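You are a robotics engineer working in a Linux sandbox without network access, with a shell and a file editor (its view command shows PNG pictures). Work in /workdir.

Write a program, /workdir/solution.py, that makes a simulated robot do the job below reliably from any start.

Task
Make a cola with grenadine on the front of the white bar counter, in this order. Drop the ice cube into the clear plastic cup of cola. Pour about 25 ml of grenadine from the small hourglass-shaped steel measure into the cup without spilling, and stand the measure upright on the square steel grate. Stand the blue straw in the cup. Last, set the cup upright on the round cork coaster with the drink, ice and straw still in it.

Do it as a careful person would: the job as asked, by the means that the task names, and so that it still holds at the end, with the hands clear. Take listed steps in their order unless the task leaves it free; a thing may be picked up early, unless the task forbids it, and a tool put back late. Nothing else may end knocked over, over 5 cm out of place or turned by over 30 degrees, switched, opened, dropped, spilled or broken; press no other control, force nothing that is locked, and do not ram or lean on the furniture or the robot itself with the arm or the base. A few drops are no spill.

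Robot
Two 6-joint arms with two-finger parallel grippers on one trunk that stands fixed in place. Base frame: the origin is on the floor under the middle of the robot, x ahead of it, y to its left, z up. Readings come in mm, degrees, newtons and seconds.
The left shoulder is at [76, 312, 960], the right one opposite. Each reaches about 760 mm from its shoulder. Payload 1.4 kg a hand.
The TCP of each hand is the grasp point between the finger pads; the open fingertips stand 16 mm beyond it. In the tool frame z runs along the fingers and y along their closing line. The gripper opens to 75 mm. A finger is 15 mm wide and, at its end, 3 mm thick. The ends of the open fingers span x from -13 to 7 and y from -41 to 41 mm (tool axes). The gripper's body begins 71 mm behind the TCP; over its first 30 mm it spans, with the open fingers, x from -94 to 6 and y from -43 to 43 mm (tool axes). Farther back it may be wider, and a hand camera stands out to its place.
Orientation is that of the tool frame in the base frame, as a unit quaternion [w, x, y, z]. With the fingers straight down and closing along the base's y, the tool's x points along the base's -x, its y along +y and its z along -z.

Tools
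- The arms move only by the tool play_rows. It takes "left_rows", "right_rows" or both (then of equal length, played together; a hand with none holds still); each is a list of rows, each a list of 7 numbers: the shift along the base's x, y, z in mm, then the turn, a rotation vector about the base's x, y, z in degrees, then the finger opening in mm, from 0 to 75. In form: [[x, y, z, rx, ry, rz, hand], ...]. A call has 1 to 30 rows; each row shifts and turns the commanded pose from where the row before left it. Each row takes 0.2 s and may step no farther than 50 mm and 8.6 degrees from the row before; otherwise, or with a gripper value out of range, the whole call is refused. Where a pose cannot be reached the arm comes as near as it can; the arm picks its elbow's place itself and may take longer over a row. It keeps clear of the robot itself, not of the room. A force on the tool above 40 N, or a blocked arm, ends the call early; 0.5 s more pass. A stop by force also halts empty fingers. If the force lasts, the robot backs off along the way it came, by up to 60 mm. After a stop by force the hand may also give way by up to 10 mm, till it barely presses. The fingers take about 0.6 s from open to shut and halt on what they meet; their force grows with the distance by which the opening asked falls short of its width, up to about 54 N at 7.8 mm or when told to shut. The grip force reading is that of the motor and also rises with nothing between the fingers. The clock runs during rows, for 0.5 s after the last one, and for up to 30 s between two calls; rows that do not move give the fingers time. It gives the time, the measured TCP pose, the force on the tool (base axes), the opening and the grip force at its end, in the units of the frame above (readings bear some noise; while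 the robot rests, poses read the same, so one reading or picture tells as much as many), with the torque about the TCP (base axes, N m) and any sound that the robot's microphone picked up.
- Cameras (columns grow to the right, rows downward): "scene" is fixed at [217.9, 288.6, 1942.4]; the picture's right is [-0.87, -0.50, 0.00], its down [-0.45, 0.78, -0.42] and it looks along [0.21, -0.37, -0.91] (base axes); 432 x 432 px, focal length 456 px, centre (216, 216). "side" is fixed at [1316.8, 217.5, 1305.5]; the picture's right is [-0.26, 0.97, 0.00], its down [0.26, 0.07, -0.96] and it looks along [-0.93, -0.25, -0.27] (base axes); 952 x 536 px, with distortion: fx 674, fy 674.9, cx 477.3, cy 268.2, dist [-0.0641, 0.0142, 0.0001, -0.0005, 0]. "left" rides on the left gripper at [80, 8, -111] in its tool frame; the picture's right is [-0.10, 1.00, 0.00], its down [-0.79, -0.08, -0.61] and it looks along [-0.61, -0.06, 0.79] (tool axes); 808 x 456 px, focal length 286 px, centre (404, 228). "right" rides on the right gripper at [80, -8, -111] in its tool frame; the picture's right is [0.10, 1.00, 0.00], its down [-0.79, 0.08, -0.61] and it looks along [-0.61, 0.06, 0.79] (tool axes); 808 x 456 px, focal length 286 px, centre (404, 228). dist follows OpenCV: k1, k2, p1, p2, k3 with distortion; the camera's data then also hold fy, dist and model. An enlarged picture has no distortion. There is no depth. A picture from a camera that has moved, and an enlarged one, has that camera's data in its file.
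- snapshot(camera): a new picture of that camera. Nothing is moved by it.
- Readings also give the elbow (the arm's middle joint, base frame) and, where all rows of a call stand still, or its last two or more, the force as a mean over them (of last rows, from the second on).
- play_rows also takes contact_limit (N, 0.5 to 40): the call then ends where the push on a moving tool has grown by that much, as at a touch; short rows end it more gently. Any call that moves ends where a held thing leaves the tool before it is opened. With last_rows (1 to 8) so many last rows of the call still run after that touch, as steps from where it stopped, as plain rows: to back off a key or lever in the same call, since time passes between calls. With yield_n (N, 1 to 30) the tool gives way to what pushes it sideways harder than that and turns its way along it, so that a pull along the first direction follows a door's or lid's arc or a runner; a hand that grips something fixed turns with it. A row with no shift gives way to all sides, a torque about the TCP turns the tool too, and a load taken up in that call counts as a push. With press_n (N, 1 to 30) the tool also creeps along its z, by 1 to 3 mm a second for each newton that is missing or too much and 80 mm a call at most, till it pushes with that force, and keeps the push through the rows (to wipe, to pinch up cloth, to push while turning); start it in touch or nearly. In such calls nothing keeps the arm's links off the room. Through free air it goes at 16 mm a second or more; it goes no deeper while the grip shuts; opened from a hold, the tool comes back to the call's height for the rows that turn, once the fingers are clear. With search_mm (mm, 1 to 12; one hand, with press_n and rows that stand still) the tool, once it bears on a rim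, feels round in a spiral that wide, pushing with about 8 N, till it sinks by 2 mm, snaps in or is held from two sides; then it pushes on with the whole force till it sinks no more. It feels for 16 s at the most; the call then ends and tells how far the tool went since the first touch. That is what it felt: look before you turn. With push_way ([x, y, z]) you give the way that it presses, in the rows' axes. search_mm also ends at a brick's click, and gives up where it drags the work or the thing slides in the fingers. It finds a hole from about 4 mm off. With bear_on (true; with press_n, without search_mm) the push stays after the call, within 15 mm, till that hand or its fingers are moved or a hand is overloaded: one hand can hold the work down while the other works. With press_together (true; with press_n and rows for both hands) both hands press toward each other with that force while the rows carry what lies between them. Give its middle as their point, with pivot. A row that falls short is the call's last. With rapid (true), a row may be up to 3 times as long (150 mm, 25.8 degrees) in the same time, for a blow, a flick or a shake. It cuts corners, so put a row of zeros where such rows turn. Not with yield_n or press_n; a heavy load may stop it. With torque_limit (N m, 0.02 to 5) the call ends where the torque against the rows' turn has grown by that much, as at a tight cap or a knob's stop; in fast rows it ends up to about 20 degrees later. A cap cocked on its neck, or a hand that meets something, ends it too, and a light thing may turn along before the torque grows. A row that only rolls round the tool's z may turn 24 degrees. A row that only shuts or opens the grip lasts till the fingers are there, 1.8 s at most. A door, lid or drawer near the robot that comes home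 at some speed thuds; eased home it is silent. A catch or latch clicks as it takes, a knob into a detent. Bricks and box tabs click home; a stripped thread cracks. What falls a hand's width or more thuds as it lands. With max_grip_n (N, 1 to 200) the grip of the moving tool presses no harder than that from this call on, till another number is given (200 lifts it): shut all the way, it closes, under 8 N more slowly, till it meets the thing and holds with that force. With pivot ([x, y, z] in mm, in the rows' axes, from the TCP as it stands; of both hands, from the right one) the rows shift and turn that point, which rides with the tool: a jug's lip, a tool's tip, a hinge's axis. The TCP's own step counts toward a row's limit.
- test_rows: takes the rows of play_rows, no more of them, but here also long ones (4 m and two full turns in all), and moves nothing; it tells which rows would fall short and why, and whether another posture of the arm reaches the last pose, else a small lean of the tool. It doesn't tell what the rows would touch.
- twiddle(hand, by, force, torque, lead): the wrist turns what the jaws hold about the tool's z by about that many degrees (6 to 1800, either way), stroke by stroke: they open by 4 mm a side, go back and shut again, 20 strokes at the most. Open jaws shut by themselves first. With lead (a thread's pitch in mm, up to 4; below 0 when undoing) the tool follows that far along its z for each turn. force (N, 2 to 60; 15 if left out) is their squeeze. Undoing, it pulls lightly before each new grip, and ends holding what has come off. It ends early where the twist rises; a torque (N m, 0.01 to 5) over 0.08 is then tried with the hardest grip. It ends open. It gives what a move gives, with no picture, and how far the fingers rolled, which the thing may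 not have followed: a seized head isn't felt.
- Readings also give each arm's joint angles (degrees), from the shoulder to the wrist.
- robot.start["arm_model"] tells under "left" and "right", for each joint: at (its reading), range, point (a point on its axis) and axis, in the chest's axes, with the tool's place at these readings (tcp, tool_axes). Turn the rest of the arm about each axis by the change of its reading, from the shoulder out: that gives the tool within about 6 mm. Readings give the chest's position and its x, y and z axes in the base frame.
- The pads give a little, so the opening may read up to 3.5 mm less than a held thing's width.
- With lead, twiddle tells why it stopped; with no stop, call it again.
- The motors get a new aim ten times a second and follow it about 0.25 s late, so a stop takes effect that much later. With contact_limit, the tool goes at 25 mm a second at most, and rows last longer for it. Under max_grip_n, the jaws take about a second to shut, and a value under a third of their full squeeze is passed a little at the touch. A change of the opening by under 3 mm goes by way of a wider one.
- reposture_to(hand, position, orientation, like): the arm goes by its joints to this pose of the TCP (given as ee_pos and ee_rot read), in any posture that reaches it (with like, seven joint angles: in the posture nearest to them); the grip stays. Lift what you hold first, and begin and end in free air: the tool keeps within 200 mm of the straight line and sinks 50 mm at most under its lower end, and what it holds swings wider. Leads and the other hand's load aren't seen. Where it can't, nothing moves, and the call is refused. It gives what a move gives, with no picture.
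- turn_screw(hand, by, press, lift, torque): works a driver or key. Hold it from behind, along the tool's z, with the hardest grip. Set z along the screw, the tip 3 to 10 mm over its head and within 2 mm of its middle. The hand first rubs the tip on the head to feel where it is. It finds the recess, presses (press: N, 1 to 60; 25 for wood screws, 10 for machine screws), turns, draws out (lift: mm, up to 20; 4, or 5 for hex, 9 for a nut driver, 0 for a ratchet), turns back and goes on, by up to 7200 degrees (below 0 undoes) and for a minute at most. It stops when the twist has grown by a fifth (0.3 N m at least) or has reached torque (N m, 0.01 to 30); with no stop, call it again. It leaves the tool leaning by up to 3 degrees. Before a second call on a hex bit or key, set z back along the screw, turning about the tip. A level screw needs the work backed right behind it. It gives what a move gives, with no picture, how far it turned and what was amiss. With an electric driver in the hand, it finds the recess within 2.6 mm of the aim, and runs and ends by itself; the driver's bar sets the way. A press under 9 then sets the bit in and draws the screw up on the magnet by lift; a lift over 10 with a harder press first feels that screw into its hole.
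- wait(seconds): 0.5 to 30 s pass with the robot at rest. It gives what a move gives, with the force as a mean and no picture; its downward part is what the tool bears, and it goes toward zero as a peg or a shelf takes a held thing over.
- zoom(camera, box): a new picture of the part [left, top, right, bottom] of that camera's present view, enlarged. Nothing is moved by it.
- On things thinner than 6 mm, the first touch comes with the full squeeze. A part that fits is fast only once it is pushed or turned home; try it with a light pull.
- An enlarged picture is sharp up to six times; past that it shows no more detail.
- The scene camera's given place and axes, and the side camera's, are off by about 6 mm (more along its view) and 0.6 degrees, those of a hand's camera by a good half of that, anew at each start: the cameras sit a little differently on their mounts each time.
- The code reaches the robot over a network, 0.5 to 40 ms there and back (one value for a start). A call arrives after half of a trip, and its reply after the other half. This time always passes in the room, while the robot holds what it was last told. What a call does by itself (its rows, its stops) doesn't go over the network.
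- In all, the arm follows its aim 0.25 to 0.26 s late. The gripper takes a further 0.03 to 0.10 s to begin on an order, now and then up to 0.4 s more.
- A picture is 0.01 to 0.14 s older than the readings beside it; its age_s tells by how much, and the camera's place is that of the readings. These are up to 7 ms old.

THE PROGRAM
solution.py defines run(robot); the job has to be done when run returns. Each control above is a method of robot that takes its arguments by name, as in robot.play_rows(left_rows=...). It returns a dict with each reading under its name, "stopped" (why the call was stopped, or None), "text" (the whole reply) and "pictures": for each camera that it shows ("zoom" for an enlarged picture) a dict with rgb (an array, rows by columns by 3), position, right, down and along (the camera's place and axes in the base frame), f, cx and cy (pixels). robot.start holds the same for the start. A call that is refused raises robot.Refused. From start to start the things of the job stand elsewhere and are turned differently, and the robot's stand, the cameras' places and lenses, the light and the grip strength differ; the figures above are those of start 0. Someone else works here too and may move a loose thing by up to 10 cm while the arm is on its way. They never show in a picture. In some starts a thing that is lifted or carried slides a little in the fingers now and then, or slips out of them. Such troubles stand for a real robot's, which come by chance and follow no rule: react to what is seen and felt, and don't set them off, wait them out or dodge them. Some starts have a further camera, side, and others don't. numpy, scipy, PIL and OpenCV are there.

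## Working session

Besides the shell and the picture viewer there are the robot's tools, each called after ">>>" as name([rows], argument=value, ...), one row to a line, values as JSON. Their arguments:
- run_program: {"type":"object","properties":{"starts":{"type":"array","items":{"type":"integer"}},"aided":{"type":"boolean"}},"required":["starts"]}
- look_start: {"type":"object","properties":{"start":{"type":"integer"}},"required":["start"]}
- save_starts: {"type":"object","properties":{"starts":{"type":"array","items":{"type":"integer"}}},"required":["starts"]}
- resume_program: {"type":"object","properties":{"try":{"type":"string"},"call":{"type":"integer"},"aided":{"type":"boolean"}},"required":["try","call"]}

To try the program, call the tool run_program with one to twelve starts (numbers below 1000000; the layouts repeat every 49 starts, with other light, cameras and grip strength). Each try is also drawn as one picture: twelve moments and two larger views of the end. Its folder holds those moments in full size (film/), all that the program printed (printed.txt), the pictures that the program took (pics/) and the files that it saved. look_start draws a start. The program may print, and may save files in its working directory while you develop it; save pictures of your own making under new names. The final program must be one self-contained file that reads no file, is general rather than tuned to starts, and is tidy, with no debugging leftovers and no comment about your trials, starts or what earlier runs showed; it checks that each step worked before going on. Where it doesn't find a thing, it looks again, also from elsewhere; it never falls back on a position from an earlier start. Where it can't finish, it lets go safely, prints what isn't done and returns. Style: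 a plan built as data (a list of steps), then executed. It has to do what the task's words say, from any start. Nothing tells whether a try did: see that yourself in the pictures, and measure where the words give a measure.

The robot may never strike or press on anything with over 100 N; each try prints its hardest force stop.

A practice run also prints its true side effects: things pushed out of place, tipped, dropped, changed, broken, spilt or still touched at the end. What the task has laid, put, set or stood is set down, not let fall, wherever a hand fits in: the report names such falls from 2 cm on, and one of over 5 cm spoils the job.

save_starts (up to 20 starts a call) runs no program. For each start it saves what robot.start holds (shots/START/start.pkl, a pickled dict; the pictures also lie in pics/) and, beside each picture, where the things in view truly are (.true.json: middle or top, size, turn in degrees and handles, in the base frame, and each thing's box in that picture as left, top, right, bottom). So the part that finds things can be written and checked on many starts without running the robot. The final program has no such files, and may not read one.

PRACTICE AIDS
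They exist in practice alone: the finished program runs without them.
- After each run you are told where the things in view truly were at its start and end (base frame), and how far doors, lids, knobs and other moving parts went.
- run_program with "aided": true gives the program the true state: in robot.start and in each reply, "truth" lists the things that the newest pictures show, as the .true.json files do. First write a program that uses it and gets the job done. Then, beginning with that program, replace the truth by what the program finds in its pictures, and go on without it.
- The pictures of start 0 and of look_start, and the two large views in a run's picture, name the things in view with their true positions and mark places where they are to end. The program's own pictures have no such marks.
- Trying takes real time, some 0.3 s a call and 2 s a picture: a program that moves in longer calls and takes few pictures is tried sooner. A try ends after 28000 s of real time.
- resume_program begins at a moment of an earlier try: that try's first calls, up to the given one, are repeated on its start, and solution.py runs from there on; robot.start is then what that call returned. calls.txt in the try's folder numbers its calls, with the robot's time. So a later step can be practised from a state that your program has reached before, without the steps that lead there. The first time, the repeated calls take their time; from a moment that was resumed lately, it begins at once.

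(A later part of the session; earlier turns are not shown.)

```bash
cd /workdir/dev; cat p3_calib.py p4_arm.py
```

```text
# ------------------------------------------------------------- calibration

# Sections of a finger in the tool frame: z, least x, thickness. Its straight edge is at x = 7.
FINGER = np.array([(16, -5, 3), (4, -15, 6), (-17, -35, 13), (-35, -55, 22), (-50, -90, 33), (-71, -94, 33)])
PALM = block((100, 90, 50)) + (-44, 0, -111)
TIP_EDGE = np.array([(-9.7, 37.5, 8.4), (-3.7, 37.5, 16.2), (7, 37.5, 16), (7, 40.4, 15.5), (7, 43.1, 1)])
TIPS = Shape("open fingertips", (), (TIP_EDGE, TIP_EDGE * (1, -1, 1)))
FLAT_DEPTH = 380.0      # of the plain band along the counter's front


def finger(opening, side, slack=0.0):
    """Corners of the finger on the tool's +y (side 1) or -y (side -1)."""
    return np.array([(x, side * (opening / 2 + y), z + slack) for z, least, thickness in FINGER
                     for x in (least - slack, 7 + slack) for y in (-slack, thickness + slack)])


@dataclass
class Sighting:
    """Where a hand's camera truly was, as told by the counter's pattern."""
    joints: np.ndarray
    pose: np.ndarray
    weights: np.ndarray     # whitens an error of pose
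    scene: np.ndarray       # the pose of the scene camera that was assumed
    coupling: np.ndarray    # how pose would change with that


class Landmarks:
    """The things, and the marks printed on the counter, by which a hand's camera is located."""
    SPREAD = np.array([9.0, 9.0, 7.0, 3.0, 3.0, 3.0])

    def __init__(self, scene, things):
        self.scene = scene
        vacant = scene.free.copy()
        for shape, pose in things.items():
            scene.cover(apply(pose, shape.cloud), vacant)
        grey = scene.logs.mean(2)
        groove = blur(grey, 3) - blur(grey, 0.9)
        field = scene.field(1)
        rows, columns = np.nonzero((groove > 0.04) & (length(field) > 0.4) & cv2.erode(vacant, np.ones((25, 25))))
        pixels = np.c_[columns, rows].astype(float)
        angles = np.arctan2(field[rows, columns, 1], field[rows, columns, 0]) / 2
        points = scene.onto(pixels, COUNTER)
        directions = scene.onto(pixels + np.c_[np.cos(angles), np.sin(angles)], COUNTER) - points
        front = min(apply(pose, shape.cloud)[:, X].min() for shape, pose in things.items())
        chosen = np.flatnonzero((points[:, X] > front + 10) & (points[:, X] < front + FLAT_DEPTH))
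        chosen = RANDOM.permutation(chosen)[:900]
        self.marks = points[chosen], directions[chosen] / length(directions[chosen])[:, None]

    def visible(self, view, things):
        """Points and directions of the edges that a view should show."""
        parts = [self.marks] + [(apply(pose, points), directions @ pose[:3, :3].T) for shape, pose in things.items()
                                for points, directions in [shape.outline(view, pose)]]
        points, directions = (np.vstack(part) for part in zip(*parts))
        rays = points - place(view.pose)
        shown = (sample(view.free, view.project(points)[None], cv2.INTER_NEAREST)[0] > 0) & (length(rays) < 650)
        shown &= RANDOM.random(len(points)) < (300 / length(rays)) ** 1.5
        return points[shown], directions[shown]

    def locate(self, view, things, doubt):
        """The true pose of a hand's view, its weights and its coupling; None if the match is poor."""
        spread, start = self.SPREAD * doubt, view.pose
        cover = np.diag(spread ** 2)
        for sigma, tries in ((7, 3000), (3, 1000), (1.5, 400), (1, 300)):
            points, directions = outline = self.visible(view, things)
            if len(points) < 100:
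                return None
            drift = difference(view.pose, start)

            def score(offsets):
                worlds = view.pose @ np.linalg.inv(moved(view.pose, offsets))
                return view.agreement(outline, worlds, sigma) - 0.002 * (((offsets + drift) / spread) ** 2).sum(1)

            offset, cover = climb(score, cover, tries, 5)
            cover += np.diag(self.SPREAD * 0.012 * sigma) ** 2
            view.pose = moved(view.pose, offset)
        view.score = view.agreement(outline, np.eye(4)[None], 1)[0]
        if view.score < 0.3:
            return None
        pixels = view.project(points)
        normals = (view.project(points + directions) - pixels)[:, ::-1] * (1, -1)
        normals /= length(normals)[:, None] + 1e-6
        steps, source = np.eye(6) / 100, self.scene.project(points)
        own = view.project(points, moved(view.pose, steps))
        lent = np.array([view.project(self.scene.onto(source, points[:, Z], pose))
                         for pose in moved(self.scene.pose, steps)])
        own, lent = (100 * ((shifted - pixels) * normals).sum(2).T for shifted in (own, lent))
        coupling = -np.linalg.lstsq(own, lent, rcond=1e-4)[0]
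        cover = np.linalg.inv(own.T @ own / 25 + np.diag(self.SPREAD ** -2)) + np.diag([0.6] * 3 + [0.1] * 3) ** 2
        return view.pose, np.linalg.cholesky(np.linalg.inv(cover)).T, coupling


class ArmModel:
    """How an arm truly stands at given readings: joint offsets, sag, and the seats of its root and camera."""
    OFFSETS, SAG, ROOT, SEAT = slice(0, 6), slice(6, 12), slice(12, 15), slice(15, 21)
    USUAL = np.array([0] * 6 + [0, 0.04, 0.05, 0.5, 0.6, 0.3] + [0] * 9, float)
    DOUBT = np.array([0.7, 1, 1, 2.5, 2.5, 2.5, 0.01, 0.05, 0.05, 0.3, 0.3, 0.1, 7, 4, 3, 3, 3, 4, 0.35, 0.35, 0.35])

    def __init__(self, side, chest, mount):
        self.chain = Chain(side, chest)
        self.root, self.mount = self.chain.root, mount
        self.tips = None        # where the fingertips seem to be from the camera's stated seat
        self.sightings = []
        self.adopt(self.USUAL)

    def adopt(self, values):
        self.values, self.chain.root = values, self.root + values[self.ROOT]
        self.seat = self.mount @ motion(values[self.SEAT])

    def error(self, torques):
        return self.values[self.OFFSETS] + self.values[self.SAG] * torques

    def true_joints(self, readings):
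        return readings + self.error(self.chain.torques(readings))

    def readings(self, joints):
        return joints - self.error(self.chain.torques(joints - self.values[self.OFFSETS]))

    def tip_error(self):
        middle = np.array([[0.0, 0.0, 16.0]])
        return (apply(self.seat @ np.linalg.inv(self.mount) @ self.tips, middle) - middle)[0]


def calibrate(models, stated):
    """Fit the arms to their sightings; gives the true pose of the scene camera for its stated one."""
    seen = [model for model in models if model.sightings]
    stacks = [[np.array(column) for column in zip(*(
        (one.joints, model.chain.torques(one.joints), one.pose, one.weights, one.coupling,
         difference(one.scene, stated)) for one in model.sightings))] for model in seen]

    def misfit(values):
        parts = [values[:6] / (6, 6, 12, 0.6, 0.6, 0.6)]
        for model, own, stack in zip(seen, values[6:].reshape(len(seen), -1), stacks):
            joints, torques, poses, weights, couplings, assumed = stack
            model.adopt(own)
            errors = difference(model.chain.tool(joints + model.error(torques)) @ model.seat, poses)
            errors -= np.einsum("nij,nj->ni", couplings, values[:6] - assumed)
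            model.misfits = np.einsum("nij,nj->ni", weights, errors)
            parts += [model.misfits.ravel(), (own - model.USUAL) / model.DOUBT]
            if model.tips is not None:
                parts.append(model.tip_error() / 0.4)
        return np.concatenate(parts)

    values = np.concatenate([np.zeros(6)] + [model.values for model in seen])
    for loss, scale in (("soft_l1", 2), ("cauchy", 3)):
        values = least_squares(misfit, values, loss=loss, f_scale=scale, ftol=1e-4).x
    misfit(values)
    return moved(stated, values[:6])


# -------------------------------------------------------------------- arms

OPEN = 75.0
PARK = np.array([-60.0, -10.0, 100.0, 45.0, 90.0, 0.0])
FRICTION = np.array([0.21, 0.16, 0.05, 0.16, 0.3, 0.25])     # how far each joint trails its command,
LOAD_FRICTION = np.array([0, 0.06, 0.04, 0.04, 0, 0])        # and how much more for each N m on it
PLAY = np.array([0.09, 0.04, 0.0, 0.03, 0.08, 0.02])         # how far each link trails its motor
QUICK, STEADY, GENTLE = (32, 5.0), (16, 3.0), (7, 2.0)       # mm and degrees a row


def finger_probes(opening):
    points = []
    for z in (16, 10, 4, -3, -10, -18, -27, -38, -50, -66):
        least, thickness = (np.interp(-z, -FINGER[:, 0], FINGER[:, column]) for column in (1, 2))
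        points += [(x, side * (opening / 2 + y), z) for x in np.linspace(least, 7, min(5, int((7 - least) / 8) + 2))
                   for y in ((0, thickness) if z < 5 else (thickness / 2,)) for side in (1, -1)]
    return np.array(points)


def raised(joints, height):
    """Swing the arm up about its shoulder, by about so many mm, while the hand keeps its attitude."""
    shoulder, elbow = np.radians(joints[..., 1]), np.radians(joints[..., 1] + joints[..., 2] - FOREARM_BEND)
    lever = np.maximum(UPPER_ARM * np.sin(shoulder) + FOREARM * np.sin(elbow), 120)
    return joints + np.multiply.outer(np.degrees(height / lever), (0, -1, 0, 1, 0, 0))


def between(first, last, count):
    """Poses on the straight way from one pose to another."""
    return moved(first, np.linspace(0, 1, count)[:, None] * difference(last, first))


class Arm:
    """One arm, steered in true coordinates although its joints are soft and its readings are off."""

    def __init__(self, robot, side):
        self.robot, self.side = robot, side
        start = robot.start
        self.nominal = Chain(side, start["chest position"])
        self.take(start)
        self.aim = self.stated      # the commanded pose
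        self.lead = np.zeros(6)     # how far the command is ahead, to overcome friction
        self.droop = np.zeros(6)    # how far the joints have lately come to rest off their goals
        mount = np.linalg.inv(self.stated) @ camera_pose(start["pictures"][side])
        self.model = ArmModel(side, start["chest position"], mount)
        self.chain = self.model.chain
        self.frame = [0, 0, *start["pictures"][side]["rgb"].shape[1::-1]]
        self.opening = OPEN
        self.grasp = None           # by which something is held,
        self.hold = None            # and its pose in the tool frame
        across = mount[Y, 3]
        self.balls = np.array([(x, y, -88, 19) for x in (-76, -44, -12) for y in (-28, 0, 28)]
                              + [(-44, 0, z, 34) for z in (-115, -140)]
                              + [(x, across, -126, 8) for x in (5, 25, 45, 65)] + [(88, across, -122, 16)])

    def take(self, reply):
        self.reading = np.delete(reply[f"{self.side}_joint angles"], 2)
        self.width = reply[f"{self.side}_gripper_width"]
        self.stated = shift(reply[f"{self.side}_ee_pos"])
        self.stated[:3, :3] = Rotation.from_quat(np.roll(reply[f"{self.side}_ee_rot"], -1)).as_matrix()

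    @property
    def held(self):
        return self.grasp and self.grasp.shape

    @property
    def links(self):
        return self.reading - PLAY * np.tanh(self.lead / 0.1)

    @property
    def joints(self):
        return self.model.true_joints(self.links)

    @property
    def tool(self):
        return self.chain.tool(self.joints)

    def body(self, joints):
        """Centres and radii of balls that fill the arm and the hand, less the fingers."""
        frames = self.chain.frames(joints)
        shoulder, elbow, wrist, hand = (place(frame) for frame in frames[1:5])
        links = [elbow + share * (end - elbow) for end in (shoulder, wrist) for share in (0.2, 0.4, 0.6, 0.8)]
        centres = np.concatenate([apply(frames[-1], self.balls[:, :3]),
                                  np.stack(links + [elbow, wrist, hand], -2)], -2)
        return centres, np.r_[self.balls[:, 3], [34] * 8, 45, 48, 48]

    def clearance(self, joints, things, opening, held=None, hold=None):
        """The least gap to the counter and the things. The fingertips may come down to the counter."""
        tools = self.chain.tool(joints)
        centres, radii = self.body(joints)
        fingers = apply(tools, finger_probes(opening))
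        gaps = [(centres[..., Z] - radii).min(-1) - COUNTER, 4 * (fingers[..., Z].min(-1) - COUNTER) + 8]
        parts = [centres, fingers] + ([apply(tools @ hold, held.probes)] if held else [])
        if held:
            gaps.append(parts[-1][..., Z].min(-1) - COUNTER)
        points = np.concatenate(parts, -2).astype(np.float32)
        radii = np.pad(radii, (0, points.shape[-2] - len(radii)))
        for shape, pose in things.items():
            gaps.append((shape.distance(apply(np.linalg.inv(pose).astype(np.float32), points)) - radii).min(-1))
        return np.min(gaps, 0)

    def room(self, joints):
        return joint_room(joints - self.model.values[ArmModel.OFFSETS])

    def route(self, goal, things, leeway):
        """A free way to a set of joint angles, or None. A drink is kept upright on it."""
        def gap(joints):
            return self.clearance(joints, things, self.opening, self.held, self.hold)

        start = self.joints
        needed = min(leeway, gap(np.array([start, goal])).min() - 3)
        least_room = min(1, self.room(start) - 1)
        for rises in sorted(itertools.product((0, 25, 50, 85, 130, 190), repeat=2), key=sum):
            first, last = raised(start, rises[0]), raised(goal, rises[1])
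            across = np.linspace(first, last, 24)
            if self.held in (MEASURE, CUP):
                tools = self.chain.tool(across)
                level = between(tools[0], tools[-1], len(tools))
                level[:, :3, 3] = place(tools) + (level - tools)[:, :3, :3] @ TOOL
                across = self.chain.solve(level)
            path = np.vstack([np.linspace(start, first, 6), across, np.linspace(last, goal, 6)])
            if self.room(path).min() > least_room and gap(path).min() >= needed:
                return path
        return None

    def play(self, aims, **options):
        """Send the command through these poses, one a row. Gives what cut the call short, if anything."""
        steps = difference(aims, np.concatenate([self.aim[None], aims[:-1]]))
        rows = [[*map(float, step), float(self.opening)] for step in steps]
        reply = self.robot.play_rows(**{f"{self.side}_rows": rows}, **options)
        self.take(reply)
        self.aim = aims[-1]
        trouble = reply["stopped"] or next((key for key in reply if "out of reach" in key), None)
        if trouble:
            self.resume()
        return trouble

    def resume(self):
        """After a stop the command is unknown: set it to where the hand is."""
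        self.aim, self.lead, self.droop = self.stated, np.zeros(6), np.zeros(6)
        turn = np.roll(Rotation.from_matrix(self.aim[:3, :3]).as_quat(), 1)
        with suppress(self.robot.Refused):
            self.take(self.robot.reposture_to(hand=self.side, position=place(self.aim).tolist(),
                                              orientation=turn.tolist(), like=np.insert(self.reading, 2, 0).tolist()))

    def steer(self, waypoints, learn=0.5):
        """Go through true joint angles, one set a row, with the command ahead by the friction."""
        readings, torques = self.model.readings(waypoints), self.chain.torques(waypoints)
        changes, commands = np.diff(np.vstack([self.links, readings]), axis=0), []
        for reading, change, friction in zip(readings, changes, FRICTION + LOAD_FRICTION * np.abs(torques)):
            self.lead = np.clip(self.lead + 4 * change, -friction, friction)
            commands.append(reading + self.lead + PLAY * np.tanh(self.lead / 0.1) - self.droop)
        aims = [self.aim]
        for aim in self.nominal.tool(np.clip(commands - 0.013 * torques, JOINT_LOW - 1, JOINT_HIGH + 1)):
            step = difference(aim, aims[-1])
            aims += list(between(aims[-1], aim, 2 + int(max(length(step[:3]) / 49, length(step[3:]) / 8.5)))[1:])
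        for first in range(1, len(aims), 30):
            if trouble := self.play(np.array(aims[first:first + 30])):
                raise Setback(f"the {self.side} arm was stopped ({trouble})")
        self.droop = np.clip(self.droop + learn * (self.links - readings[-1]), -1.5, 1.5)
        if self.grasp and not self.grasp.holds(self.width):
            raise Setback(f"the {self.held.name} has slipped from the fingers")

    def follow(self, path, pace):
        """Run along a path of true joint angles, easing in and out."""
        path = np.vstack([self.joints, path])
        tools = self.chain.tool(path)
        steps = difference(tools[1:], tools[:-1])
        rows = np.r_[0, np.cumsum(np.max([length(steps[:, :3]) / pace[0], length(steps[:, 3:]) / pace[1],
                                          np.abs(np.diff(path, axis=0)).max(1) / 8], 0) + 1e-6)]
        calls = int(rows[-1] / 25) + 1
        count = int(rows[-1] / calls) + 4
        speeds = np.minimum(np.minimum(np.arange(count), np.arange(count)[::-1]) + 0.5, 3)
        for call in range(calls):
            stations = (call + np.cumsum(speeds) / speeds.sum()) * rows[-1] / calls
            self.steer(np.column_stack([np.interp(stations, rows, column) for column in path.T]))

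    def settle(self, joints, tolerance=2.2):
        """Take up what the hand has fallen short by."""
        for _ in range(4):
            if length(place(self.tool) - place(self.chain.tool(joints))) > tolerance:
                self.steer(joints[None], learn=0.3)

    def travel(self, goal, things, leeway=22):
        path = self.route(goal, things, leeway)
        if path is None:
            raise Setback(f"the {self.side} arm has no free way")
        self.follow(path, STEADY if self.held in (MEASURE, CUP) else QUICK)

    def lower(self, joints):
        """Come down onto a pose, and past it if need be, till the hand is borne. Gives the height of that over it."""
        self.follow(raised(joints, 7)[None], GENTLE)
        self.settle(raised(joints, 7), 3)
        goal = self.chain.tool(joints)[Z, 3]
        for height in np.arange(2.0, -26, -3):
            self.steer(raised(joints, height)[None], learn=0)
            if self.tool[Z, 3] - goal - height > 4.5:
                return self.tool[Z, 3] - goal
        raise Setback(f"the {self.side} hand feels nothing below it")

    def withdraw(self, things):
        """Take the empty hand back or up, whichever is freer."""
        steps = np.arange(6.0, 61, 6)
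        backs = [self.chain.solve(self.tool @ shift(vectors(0, 0, -share * steps))) for share in (1, 0.7, 0)]
        paths = np.array([raised(back, share * steps) for back, share in zip(backs, (0.1, 0.7, 1))])
        paths = paths[self.room(paths).min(1) > min(0, self.room(self.joints) - 1)]
        if len(paths):
            gaps = np.minimum(self.clearance(paths, things, self.opening), 15)
            self.follow(paths[np.argmax(gaps.mean(1) + gaps.min(1))], STEADY)

    def grip(self, opening, force=200):
        self.opening = opening
        for _ in range(2):
            if not self.play(np.array([self.aim] * (1 if opening else 4)), max_grip_n=force):
                return

    def hide(self, view):
        """Mark in a view what this arm covers."""
        for side in (1, -1):
            view.cover(apply(self.tool, finger(self.width, side, 2)), view.free)
        view.cover(apply(self.tool, PALM), view.free)
        if length(place(view.pose) - place(self.tool)) > 200:
            for centre, radius in zip(*self.body(self.joints)):
                view.cover(centre + cone((0.8, -1), (1.2, 0), (0.8, 1)) * radius, view.free)

    def picture(self, box=None):
        return self.robot.zoom(camera=self.side, box=box or self.frame)["pictures"]["zoom"]

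    def look(self):
        view = View(self.picture(), self.tool @ self.model.seat)
        self.hide(view)
        return view

    def sight_tips(self):
        """Find the open fingertips in the hand's picture, which tells how the camera sits."""
        blank = View(self.robot.start["pictures"][self.side], self.model.mount)
        pixels = blank.project(np.vstack(TIPS.lines))
        view = View(self.picture([*map(int, pixels.min(0) - 30), *map(int, pixels.max(0) + 30)]), self.model.mount)
        tips, score = fit([view], TIPS, np.eye(4), (4, 3, 4, 0, 0, 0))
        if score > 0.6:
            self.model.tips = tips
```

```bash
cd /workdir/dev; cat p5_bar.py p6_ways.py
```

```text
# ---------------------------------------------------------------- the scene

class Bar:
    """The robot's arms and what it knows of the things on the counter."""
    SEARCH_ORDER = (COASTER, CUP, MEASURE, GRATE, STRAW, ICE)
    LEAST_SCORE = {COASTER: 0.45, CUP: 0.4, MEASURE: 0.4, GRATE: 0.42, STRAW: 0.6, ICE: 0.5}
    LEAST_HAND_SCORE = {COASTER: 0.4, CUP: 0.3, MEASURE: 0.27, GRATE: 0.35, STRAW: 0.4, ICE: 0.38}

    def __init__(self, robot):
        self.robot = robot
        self.arms = [Arm(robot, side) for side in SIDES]
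        self.overview = View(robot.start["pictures"]["scene"], camera_pose(robot.start["pictures"]["scene"]))
        self.stated = self.overview.pose
        self.things = {}
        self.loose = list(self.SEARCH_ORDER)        # what is to be found on the bare counter
        self.doubted = set()                        # what seemed to have moved since the last survey
        self.trusted = set()                        # what seemed so, but hadn't
        self.landmarks = None

    def without(self, *shapes):
        return {shape: pose for shape, pose in self.things.items() if shape not in shapes}

    def scene_view(self, picture):
        view = View(picture, self.overview.pose)
        for arm in self.arms:
            arm.hide(view)
        return view

    def zoom(self, box):
        return self.robot.zoom(camera="scene", box=[int(edge) for edge in box])["pictures"]["zoom"]

    def close_up(self, points):
        """An enlarged view of the scene camera that takes in these points."""
        pixels, size = self.overview.project(points), len(self.overview.rgb)
        side = int(np.clip(np.ptp(pixels, axis=0).max() + 24, size / 6, size))
        corner = np.clip((pixels.min(0) + pixels.max(0) - side) // 2, 0, size - side)
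        return self.scene_view(self.zoom([*corner, *(corner + side)]))

    def mosaic(self):
        size = len(self.overview.rgb) // 3
        tiles = [[self.zoom(size * np.array([column, row, column + 1, row + 1])) for column in range(3)]
                 for row in range(3)]
        rgb = np.vstack([np.hstack([tile["rgb"] for tile in row]) for row in tiles])
        return self.scene_view({**tiles[0][0], "rgb": rgb})

    def park(self, swing=0):
        """Take the arms out of the scene camera's way. A drink stays upright."""
        for arm in self.arms:
            goal = PARK + (swing, 0, 0, 0, 0, 0)
            if arm.held in (MEASURE, CUP):
                pitch = arm.joints[1:4].sum()
                goal[1] += max(0, pitch - 165)
                goal[3:] = pitch - goal[1:3].sum(), *arm.joints[4:]
            if np.abs(arm.joints - goal).max() > 8:
                arm.travel(goal, self.things)

    def unfold(self):
        """Take the hands up past the counter's edge, and out of the scene camera's way."""
        for arm in self.arms:
            tool = arm.tool
            arm.follow(arm.chain.solve(between(tool, shift(UP * max(0, 1010 - tool[Z, 3])) @ tool, 8)), QUICK)
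            arm.follow(np.linspace(arm.joints, PARK, 20), QUICK)

    def survey(self):
        """Find everything that lies on the counter; with the arms elsewhere if something doesn't show."""
        for swing in (0, -25, 25):
            self.park(swing)
            view = self.mosaic()
            top, found = TopView(view), self.without(*self.loose)
            for shape in sorted(self.loose, key=self.SEARCH_ORDER.index):
                found[shape], score, _ = top.find(shape, found)
                if score < self.LEAST_SCORE[shape]:
                    break
            else:
                self.trusted = {shape for shape in self.doubted | self.trusted if shape in self.things
                                and length(place(found[shape]) - place(self.things[shape])) < 8}
                self.things, self.doubted, self.landmarks = found, set(), Landmarks(view, found)
                return
        raise Setback(f"the {shape.name} is not to be seen")

    def refit(self, shape, view=None):
        """Match a standing thing to a hand's view, or else to a close-up. Tells whether it is still there."""
        pose, least = self.things[shape], (self.LEAST_HAND_SCORE if view else self.LEAST_SCORE)[shape]
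        spread = {STRAW: (4, 3, 0, 0, 0, 1.5), GRATE: (3, 3, 0, 0, 0, 1.5), ICE: (3, 3, 0, 0, 0, 5)}
        pose, score = fit([view or self.close_up(apply(pose, shape.cloud))], shape, pose,
                          spread.get(shape, (3, 3, 0, 0, 0, 0)))
        if score > least:
            self.things[shape] = pose
        return score > least

    def watch(self, shape, view=None):
        """Make sure that a thing hasn't been moved."""
        if not (view and self.refit(shape, view) or self.refit(shape) or shape in self.trusted):
            self.doubted.add(shape)
            raise Setback(f"the {shape.name} is not where it was")

    def sight(self, arm, view, doubt=0.3):
        """Improve the calibration with a picture from a hand, and set that view's pose right."""
        located = self.landmarks.locate(view, self.things, doubt)
        if located:
            arm.model.sightings.append(Sighting(arm.links, *located[:2], self.overview.pose, located[2]))
            pose = calibrate([one.model for one in self.arms], self.stated)

            def corrected(points):
                return self.overview.onto(self.overview.project(points), points[:, Z], pose)

            for shape, old in self.things.items():
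                middle = apply(old, shape.cloud).mean(0, keepdims=True)
                self.things[shape] = shift((corrected(middle) - middle)[0]) @ old
            self.landmarks.marks = corrected(self.landmarks.marks[0]), self.landmarks.marks[1]
            self.overview.pose = self.landmarks.scene.pose = pose
        view.pose = arm.tool @ arm.model.seat

    def viewpoints(self, arm, count):
        """Postures, as unlike as can be, from which a hand's camera sees much of the things."""
        spots = np.array([place(pose) for pose in self.things.values()])
        draw = RANDOM.uniform((360, -600, 1060, -50, 25, -70), (760, 600, 1150, 50, 85, 70), (4000, 6))
        headings = bearing(draw[:, :3] - arm.chain.root) + draw[:, 3]
        tools = shift(draw[:, :3]) @ pointing(headings, draw[:, 4]) @ about(Z, draw[:, 5])
        joints = arm.chain.solve(tools)
        tools, joints = tools[arm.room(joints) > 8], joints[arm.room(joints) > 8]
        blank = View(self.robot.start["pictures"][arm.side], arm.model.seat)
        for side in (1, -1):
            blank.cover(finger(OPEN, side, 4), blank.free)
        blank.cover(PALM, blank.free)
        local = apply(np.linalg.inv(tools), spots + 20 * UP)
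        shown = sample(cv2.erode(blank.free, np.ones((21, 21)), borderValue=0), blank.project(local), cv2.INTER_NEAREST)
        worth = (shown * np.minimum(1, 300 / length(local - place(arm.model.seat)))).sum(1)
        worth *= arm.clearance(joints, self.things, OPEN) > 45
        novelty = np.full(len(joints), 60.0)
        for _ in range(count):
            chosen = joints[np.argmax(worth * novelty)]
            novelty = np.minimum(novelty, length(joints - chosen))
            yield chosen

    def calibrate_arms(self):
        for arm in self.arms:
            arm.opening = OPEN
            for joints in self.viewpoints(arm, 10):
                arm.travel(joints, self.things, leeway=40)
                if arm.model.tips is None:
                    arm.sight_tips()
                self.sight(arm, arm.look(), 1 if len(arm.model.sightings) < 2 else 0.5)
                if arm.model.sightings and (length(arm.model.misfits) < 6).sum() >= 5:
                    break
            else:
                raise Setback(f"the {arm.side} camera's pictures don't agree")
            self.park()


# ------------------------------------------------------------------ grasps

@dataclass(frozen=True)
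class Grasp:
    """How a thing is picked up."""
    shape: Shape
    tools: np.ndarray       # tool poses in the thing's frame,
    costs: np.ndarray       # and how much each is disliked
    opening: float
    force: float
    widths: tuple           # between which the fingers come to rest on it
    slack: tuple            # how far it may slide and turn in them, in tool axes

    def holds(self, width):
        return self.widths[0] < width < self.widths[1]


def fingertips(opening):
    return np.vstack([finger(opening, side)[:4] for side in (1, -1)])


def ice_grasp(opening=54):
    """By two sides. The cost follows how much of each pad gets onto the cube."""
    pitch, cant, short, low = grid((27, 30, 33, 36, 40, 46, 54, 62, 72, 82), (0, -10, 10, -20, 20), (0, 5, 10), (3, 8, 13))
    tools = about(X, cant) @ pointing(0, pitch)
    tools[:, :3, 3] = vectors(-8 * np.cos(np.radians(pitch)) - short, 0,
                              low - apply(tools, fingertips(opening))[..., Z].min(1))
    x, z = grid(np.arange(-29, 7, 2), np.arange(-11, 16, 2))
    pads = [apply(tools, vectors(x, side * 14, z)[x > z - 20]) for side in (1, -1)]
    area = 4 * np.min([((np.abs(pad[..., X]) < 12) & (pad[..., Z] < 23)).sum(1) for pad in pads], 0)
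    costs = 30 * np.exp(-area / 70) + 0.1 * np.abs(pitch - 66) + 0.3 * np.abs(cant) + 0.2 * (short + low - 3)
    return Grasp(ICE, tools[area > 10], costs[area > 10], opening, 15, (18, 39), (3, 0, 3, 0, 5, 0))


def measure_grasp():
    """Across its mouth, from the side."""
    pitch = np.array([14.0, 17, 20, 25, 30, 36, 44])
    tools = shift(vectors(0 * pitch, 0, MEASURE_HEIGHT - 15)) @ pointing(0, pitch)
    return Grasp(MEASURE, tools, 0.1 * np.abs(pitch - 25), OPEN, 40, (25, 48), (4, 0.5, 4, 1, 4, 1))


def straw_grasp(opening=36):
    """Near one end, with the fingertips on the counter."""
    pitch, along = grid((50, 58, 66, 74, 82, 90), (-62, -50, 50, 62))
    tools = pointing(0, pitch)
    tools[:, :3, 3] = vectors(along - 13 * np.cos(np.radians(pitch)), 0,
                              0.3 - apply(tools, fingertips(opening))[..., Z].min(1))
    costs = 0.25 * (90 - pitch) + 0.1 * (62 - np.abs(along))
    return Grasp(STRAW, tools, costs, opening, 15, (2, 10), (5, 0.3, 2, 0, 5, 0))


def cup_grasp():
    """By its wall, with one finger inside."""
    pitch, side = grid((32, 40, 50, 60, 70, 80), (1, -1))
    tools = shift(vectors(-2, side * (CUP_WALL - 1), CUP_HEIGHT - 8)) @ about(X, -5 * side) @ pointing(0, pitch)
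    return Grasp(CUP, tools, 0.2 * np.abs(pitch - 70), 34, 20, (0.5, 16), (3, 2, 3, 4, 4, 4))


ICE_GRASP, MEASURE_GRASP, STRAW_GRASP, CUP_GRASP = ice_grasp(), measure_grasp(), straw_grasp(), cup_grasp()


# -------------------------------------------------------------------- ways

# The pour: the measure's tilt, and its lip's place past the cup's middle and over its rim. What
# runs down the measure's outside while it is steep drips into the cup. At the last tilt 25 ml are out.
POUR = np.array([(0, 10, 100), (13, 10, 96), (24, 10, 90), (36, 8, 79), (48, 2, 64), (60, -4, 47)], float)


@dataclass
class Way:
    """True joint angles for each pose of a move, and how much it is disliked."""
    cost: float
    joints: np.ndarray


def best_way(arm, tools, costs, opening, things, held=None, hold=None, rises=()):
    """The best of some sequences of tool poses, or None. It begins with its first pose raised."""
    joints = arm.chain.solve(tools)
    joints = np.concatenate([raised(joints[:, :1], np.array(rises, float)), joints], 1)
    room = arm.room(joints).min(1)
    joints, room, costs = joints[room > 1], room[room > 1], np.broadcast_to(costs, room.shape)[room > 1]
    costs = (costs + np.maximum(0, 12 - room) + np.abs(joints[:, -1, 4:] - (90, 0)) @ (0.03, 0.02)
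             + 0.01 * np.minimum(length(joints[:, 0] - arm.joints), 60))
    order, way = np.argsort(costs), Way(np.inf, None)
    for first in range(0, len(order), 20):
        batch = order[first:first + 20]
        if way.cost < costs[batch[0]] + 1:
            break
        gaps = arm.clearance(joints[batch], things, opening, held, hold).min(1)
        totals = np.where(gaps > 1, costs[batch] + 1.5 * np.maximum(0, 11 - gaps), np.inf)
        if totals.min() < way.cost:
            way = Way(totals.min(), joints[batch[np.argmin(totals)]])
    return way if np.isfinite(way.cost) else None


class Planner(Bar):
    """Works out where the arms have to go. A hold is a thing's pose in the tool frame."""

    def way_to_pick(self, arm, grasp, tool):
        shape = grasp.shape
        turn, skew = grid(range(0, 360, shape.symmetry or 10), range(-35, 36, 7) if shape is ICE else [0])
        tools = (self.things[shape] @ about(Z, turn + skew) @ tool)[:, None] @ shift(vectors(0, 0, (-55, -32, -14, 0)))
        return best_way(arm, tools, 0.012 * skew ** 2, grasp.opening, self.things, rises=(20,))

    def way_to_drop_ice(self, arm, hold):
        heading, pitch, depth = grid(range(-45, 46, 15), (28, 35, 45, 55, 65, 75), (0, 8, 16, 24))
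        cup = place(self.things[CUP])
        tools = pointing(bearing(cup - arm.chain.root) + heading, pitch)
        tools[:, :3, 3] = cup + vectors(0, 0, CUP_HEIGHT - depth) - apply(tools @ hold, 12 * UP[None])[:, 0]
        sequence = shift(vectors(0, 0, (depth[:, None] + 36) * (1, 0.5, 0))) @ tools[:, None]
        return best_way(arm, sequence, 0.3 * (24 - depth), 38, self.without(ICE), ICE, hold)

    def way_to_pour(self, arm, hold):
        """The lip is kept away from the fingers as far as the arm's reach allows."""
        tilts, past, over = POUR.T
        heading, aside, swirl = grid(range(-60, 61, 12), (0, -15, 15, -28, 28, -38, 38, -48, 48, -58, 58), (0, 0.5))
        cup = place(self.things[CUP])
        toward = (bearing(cup - arm.chain.root) + heading + aside)[:, None] + np.outer(swirl * aside, tilts / tilts[-1])
        facing = bearing(np.linalg.inv(hold)[:3, Z])
        measures = (shift(cup) @ about(Z, toward) @ shift(vectors(past, 0, CUP_HEIGHT + over)) @ about(Y, tilts)
                    @ shift((-MEASURE_RIM, 0, -MEASURE_HEIGHT)) @ about(Z, -aside - facing)[:, None])
        return best_way(arm, measures @ np.linalg.inv(hold), 10 * (np.abs(aside) / 48) ** 3 + swirl, 2 * MEASURE_RIM,
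                        self.without(MEASURE), MEASURE, hold)

    def way_to_stand(self, arm, hold, grasp, spots, costs):
        """Stand a thing, as it stood before, on one of these spots."""
        index, turn = (column.astype(int) for column in grid(range(len(spots)), range(0, 360, 10)))
        tools = shift(spots[index]) @ about(Z, turn) @ np.linalg.inv(hold)
        others = self.without(grasp.shape)
        return best_way(arm, tools[:, None], costs[index], grasp.opening, others, rises=(32, 15))

    def way_to_grate(self, arm, hold):
        offsets = vectors(*grid(*[(0, -20, 20, -38, 38)] * 2), 0)
        spots = apply(self.things[GRATE], offsets + GRATE.height * UP)
        return self.way_to_stand(arm, hold, MEASURE_GRASP, spots, 0.2 * length(offsets))

    def way_to_coaster(self, arm, hold):
        spots = place(self.things[COASTER])[None] + COASTER.height * UP
        return self.way_to_stand(arm, hold, CUP_GRASP, spots, np.zeros(1))

    def way_to_counter(self, arm, hold, grasp):
        """To a free spot among the other things, if possible one that both arms can reach."""
        others = self.without(grasp.shape)
        corners = np.array([place(pose) for pose in self.things.values()])
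        shares = np.random.default_rng(0).dirichlet(np.full(len(corners), 0.4), 400)
        spots = shares @ corners * (1, 1, 0) + COUNTER * UP
        gaps = np.min([shape.distance(apply(np.linalg.inv(pose), spots)) for shape, pose in others.items()], 0)
        far = np.max([length(spots - one.chain.root) for one in self.arms], 0)
        costs = 0.3 * np.maximum(0, 90 - gaps) + 0.1 * np.maximum(0, far - 560) + 1000 * (gaps < 45)
        fallback = None
        for index in np.argsort(costs)[:12]:
            ways = {one: self.way_to_stand(one, hold, grasp, spots[[index]], costs[[index]]) for one in self.arms}
            if all(ways.values()):
                return ways[arm]
            fallback = fallback or ways[arm]
        return fallback

    def way_to_insert(self, arm, hold):
        """The straw goes down near the wall, beside the ice."""
        spot, twist, roll = grid(range(0, 360, 30), (0, -35, 35, -65, 65), range(0, 360, 15))
        cup = place(self.things[CUP])
        foot = cup + apply(about(Z, spot), np.array([[21.0, 0, 2]]))[:, 0]
        axis = cup + apply(about(Z, spot + twist), np.array([[27.0, 0, CUP_HEIGHT]]))[:, 0] - foot
        end = -np.sign(np.linalg.inv(hold)[X, 3])
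        lean = np.degrees(np.arctan2(length(axis[:, :2]), axis[:, Z]))
        straws = (shift(foot) @ about(Z, bearing(axis)) @ about(Y, lean) @ about(Z, roll) @ about(Y, 90 * end)
                  @ shift((-end * STRAW_LENGTH / 2, 0, -STRAW_WIDTH / 2)))
        sequence = shift(vectors(0, 0, (105, 65, 30, 0))) @ (straws @ np.linalg.inv(hold))[:, None]
        return best_way(arm, sequence, 0.02 * np.abs(twist), 24, self.without(STRAW))

    def choose(self, grasp, way, later=None):
        """The arm and the tool pose that best suit the picking, the way, and if possible a later way; or None."""
        best, least = None, np.inf
        for index in np.argsort(grasp.costs):
            tool, hold = grasp.tools[index], np.linalg.inv(grasp.tools[index])
            for arm in self.arms:
                if grasp.costs[index] + 4 < least and (pick := self.way_to_pick(arm, grasp, tool)):
                    cost = grasp.costs[index] + pick.cost
                    if cost + 2 < least and (move := way(arm, hold)):
                        after = later and later(arm, hold)
                        cost += move.cost + (after.cost if after else 25 if later else 0)
                        if cost < least:
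                            best, least = (arm, tool), cost
        return best
```

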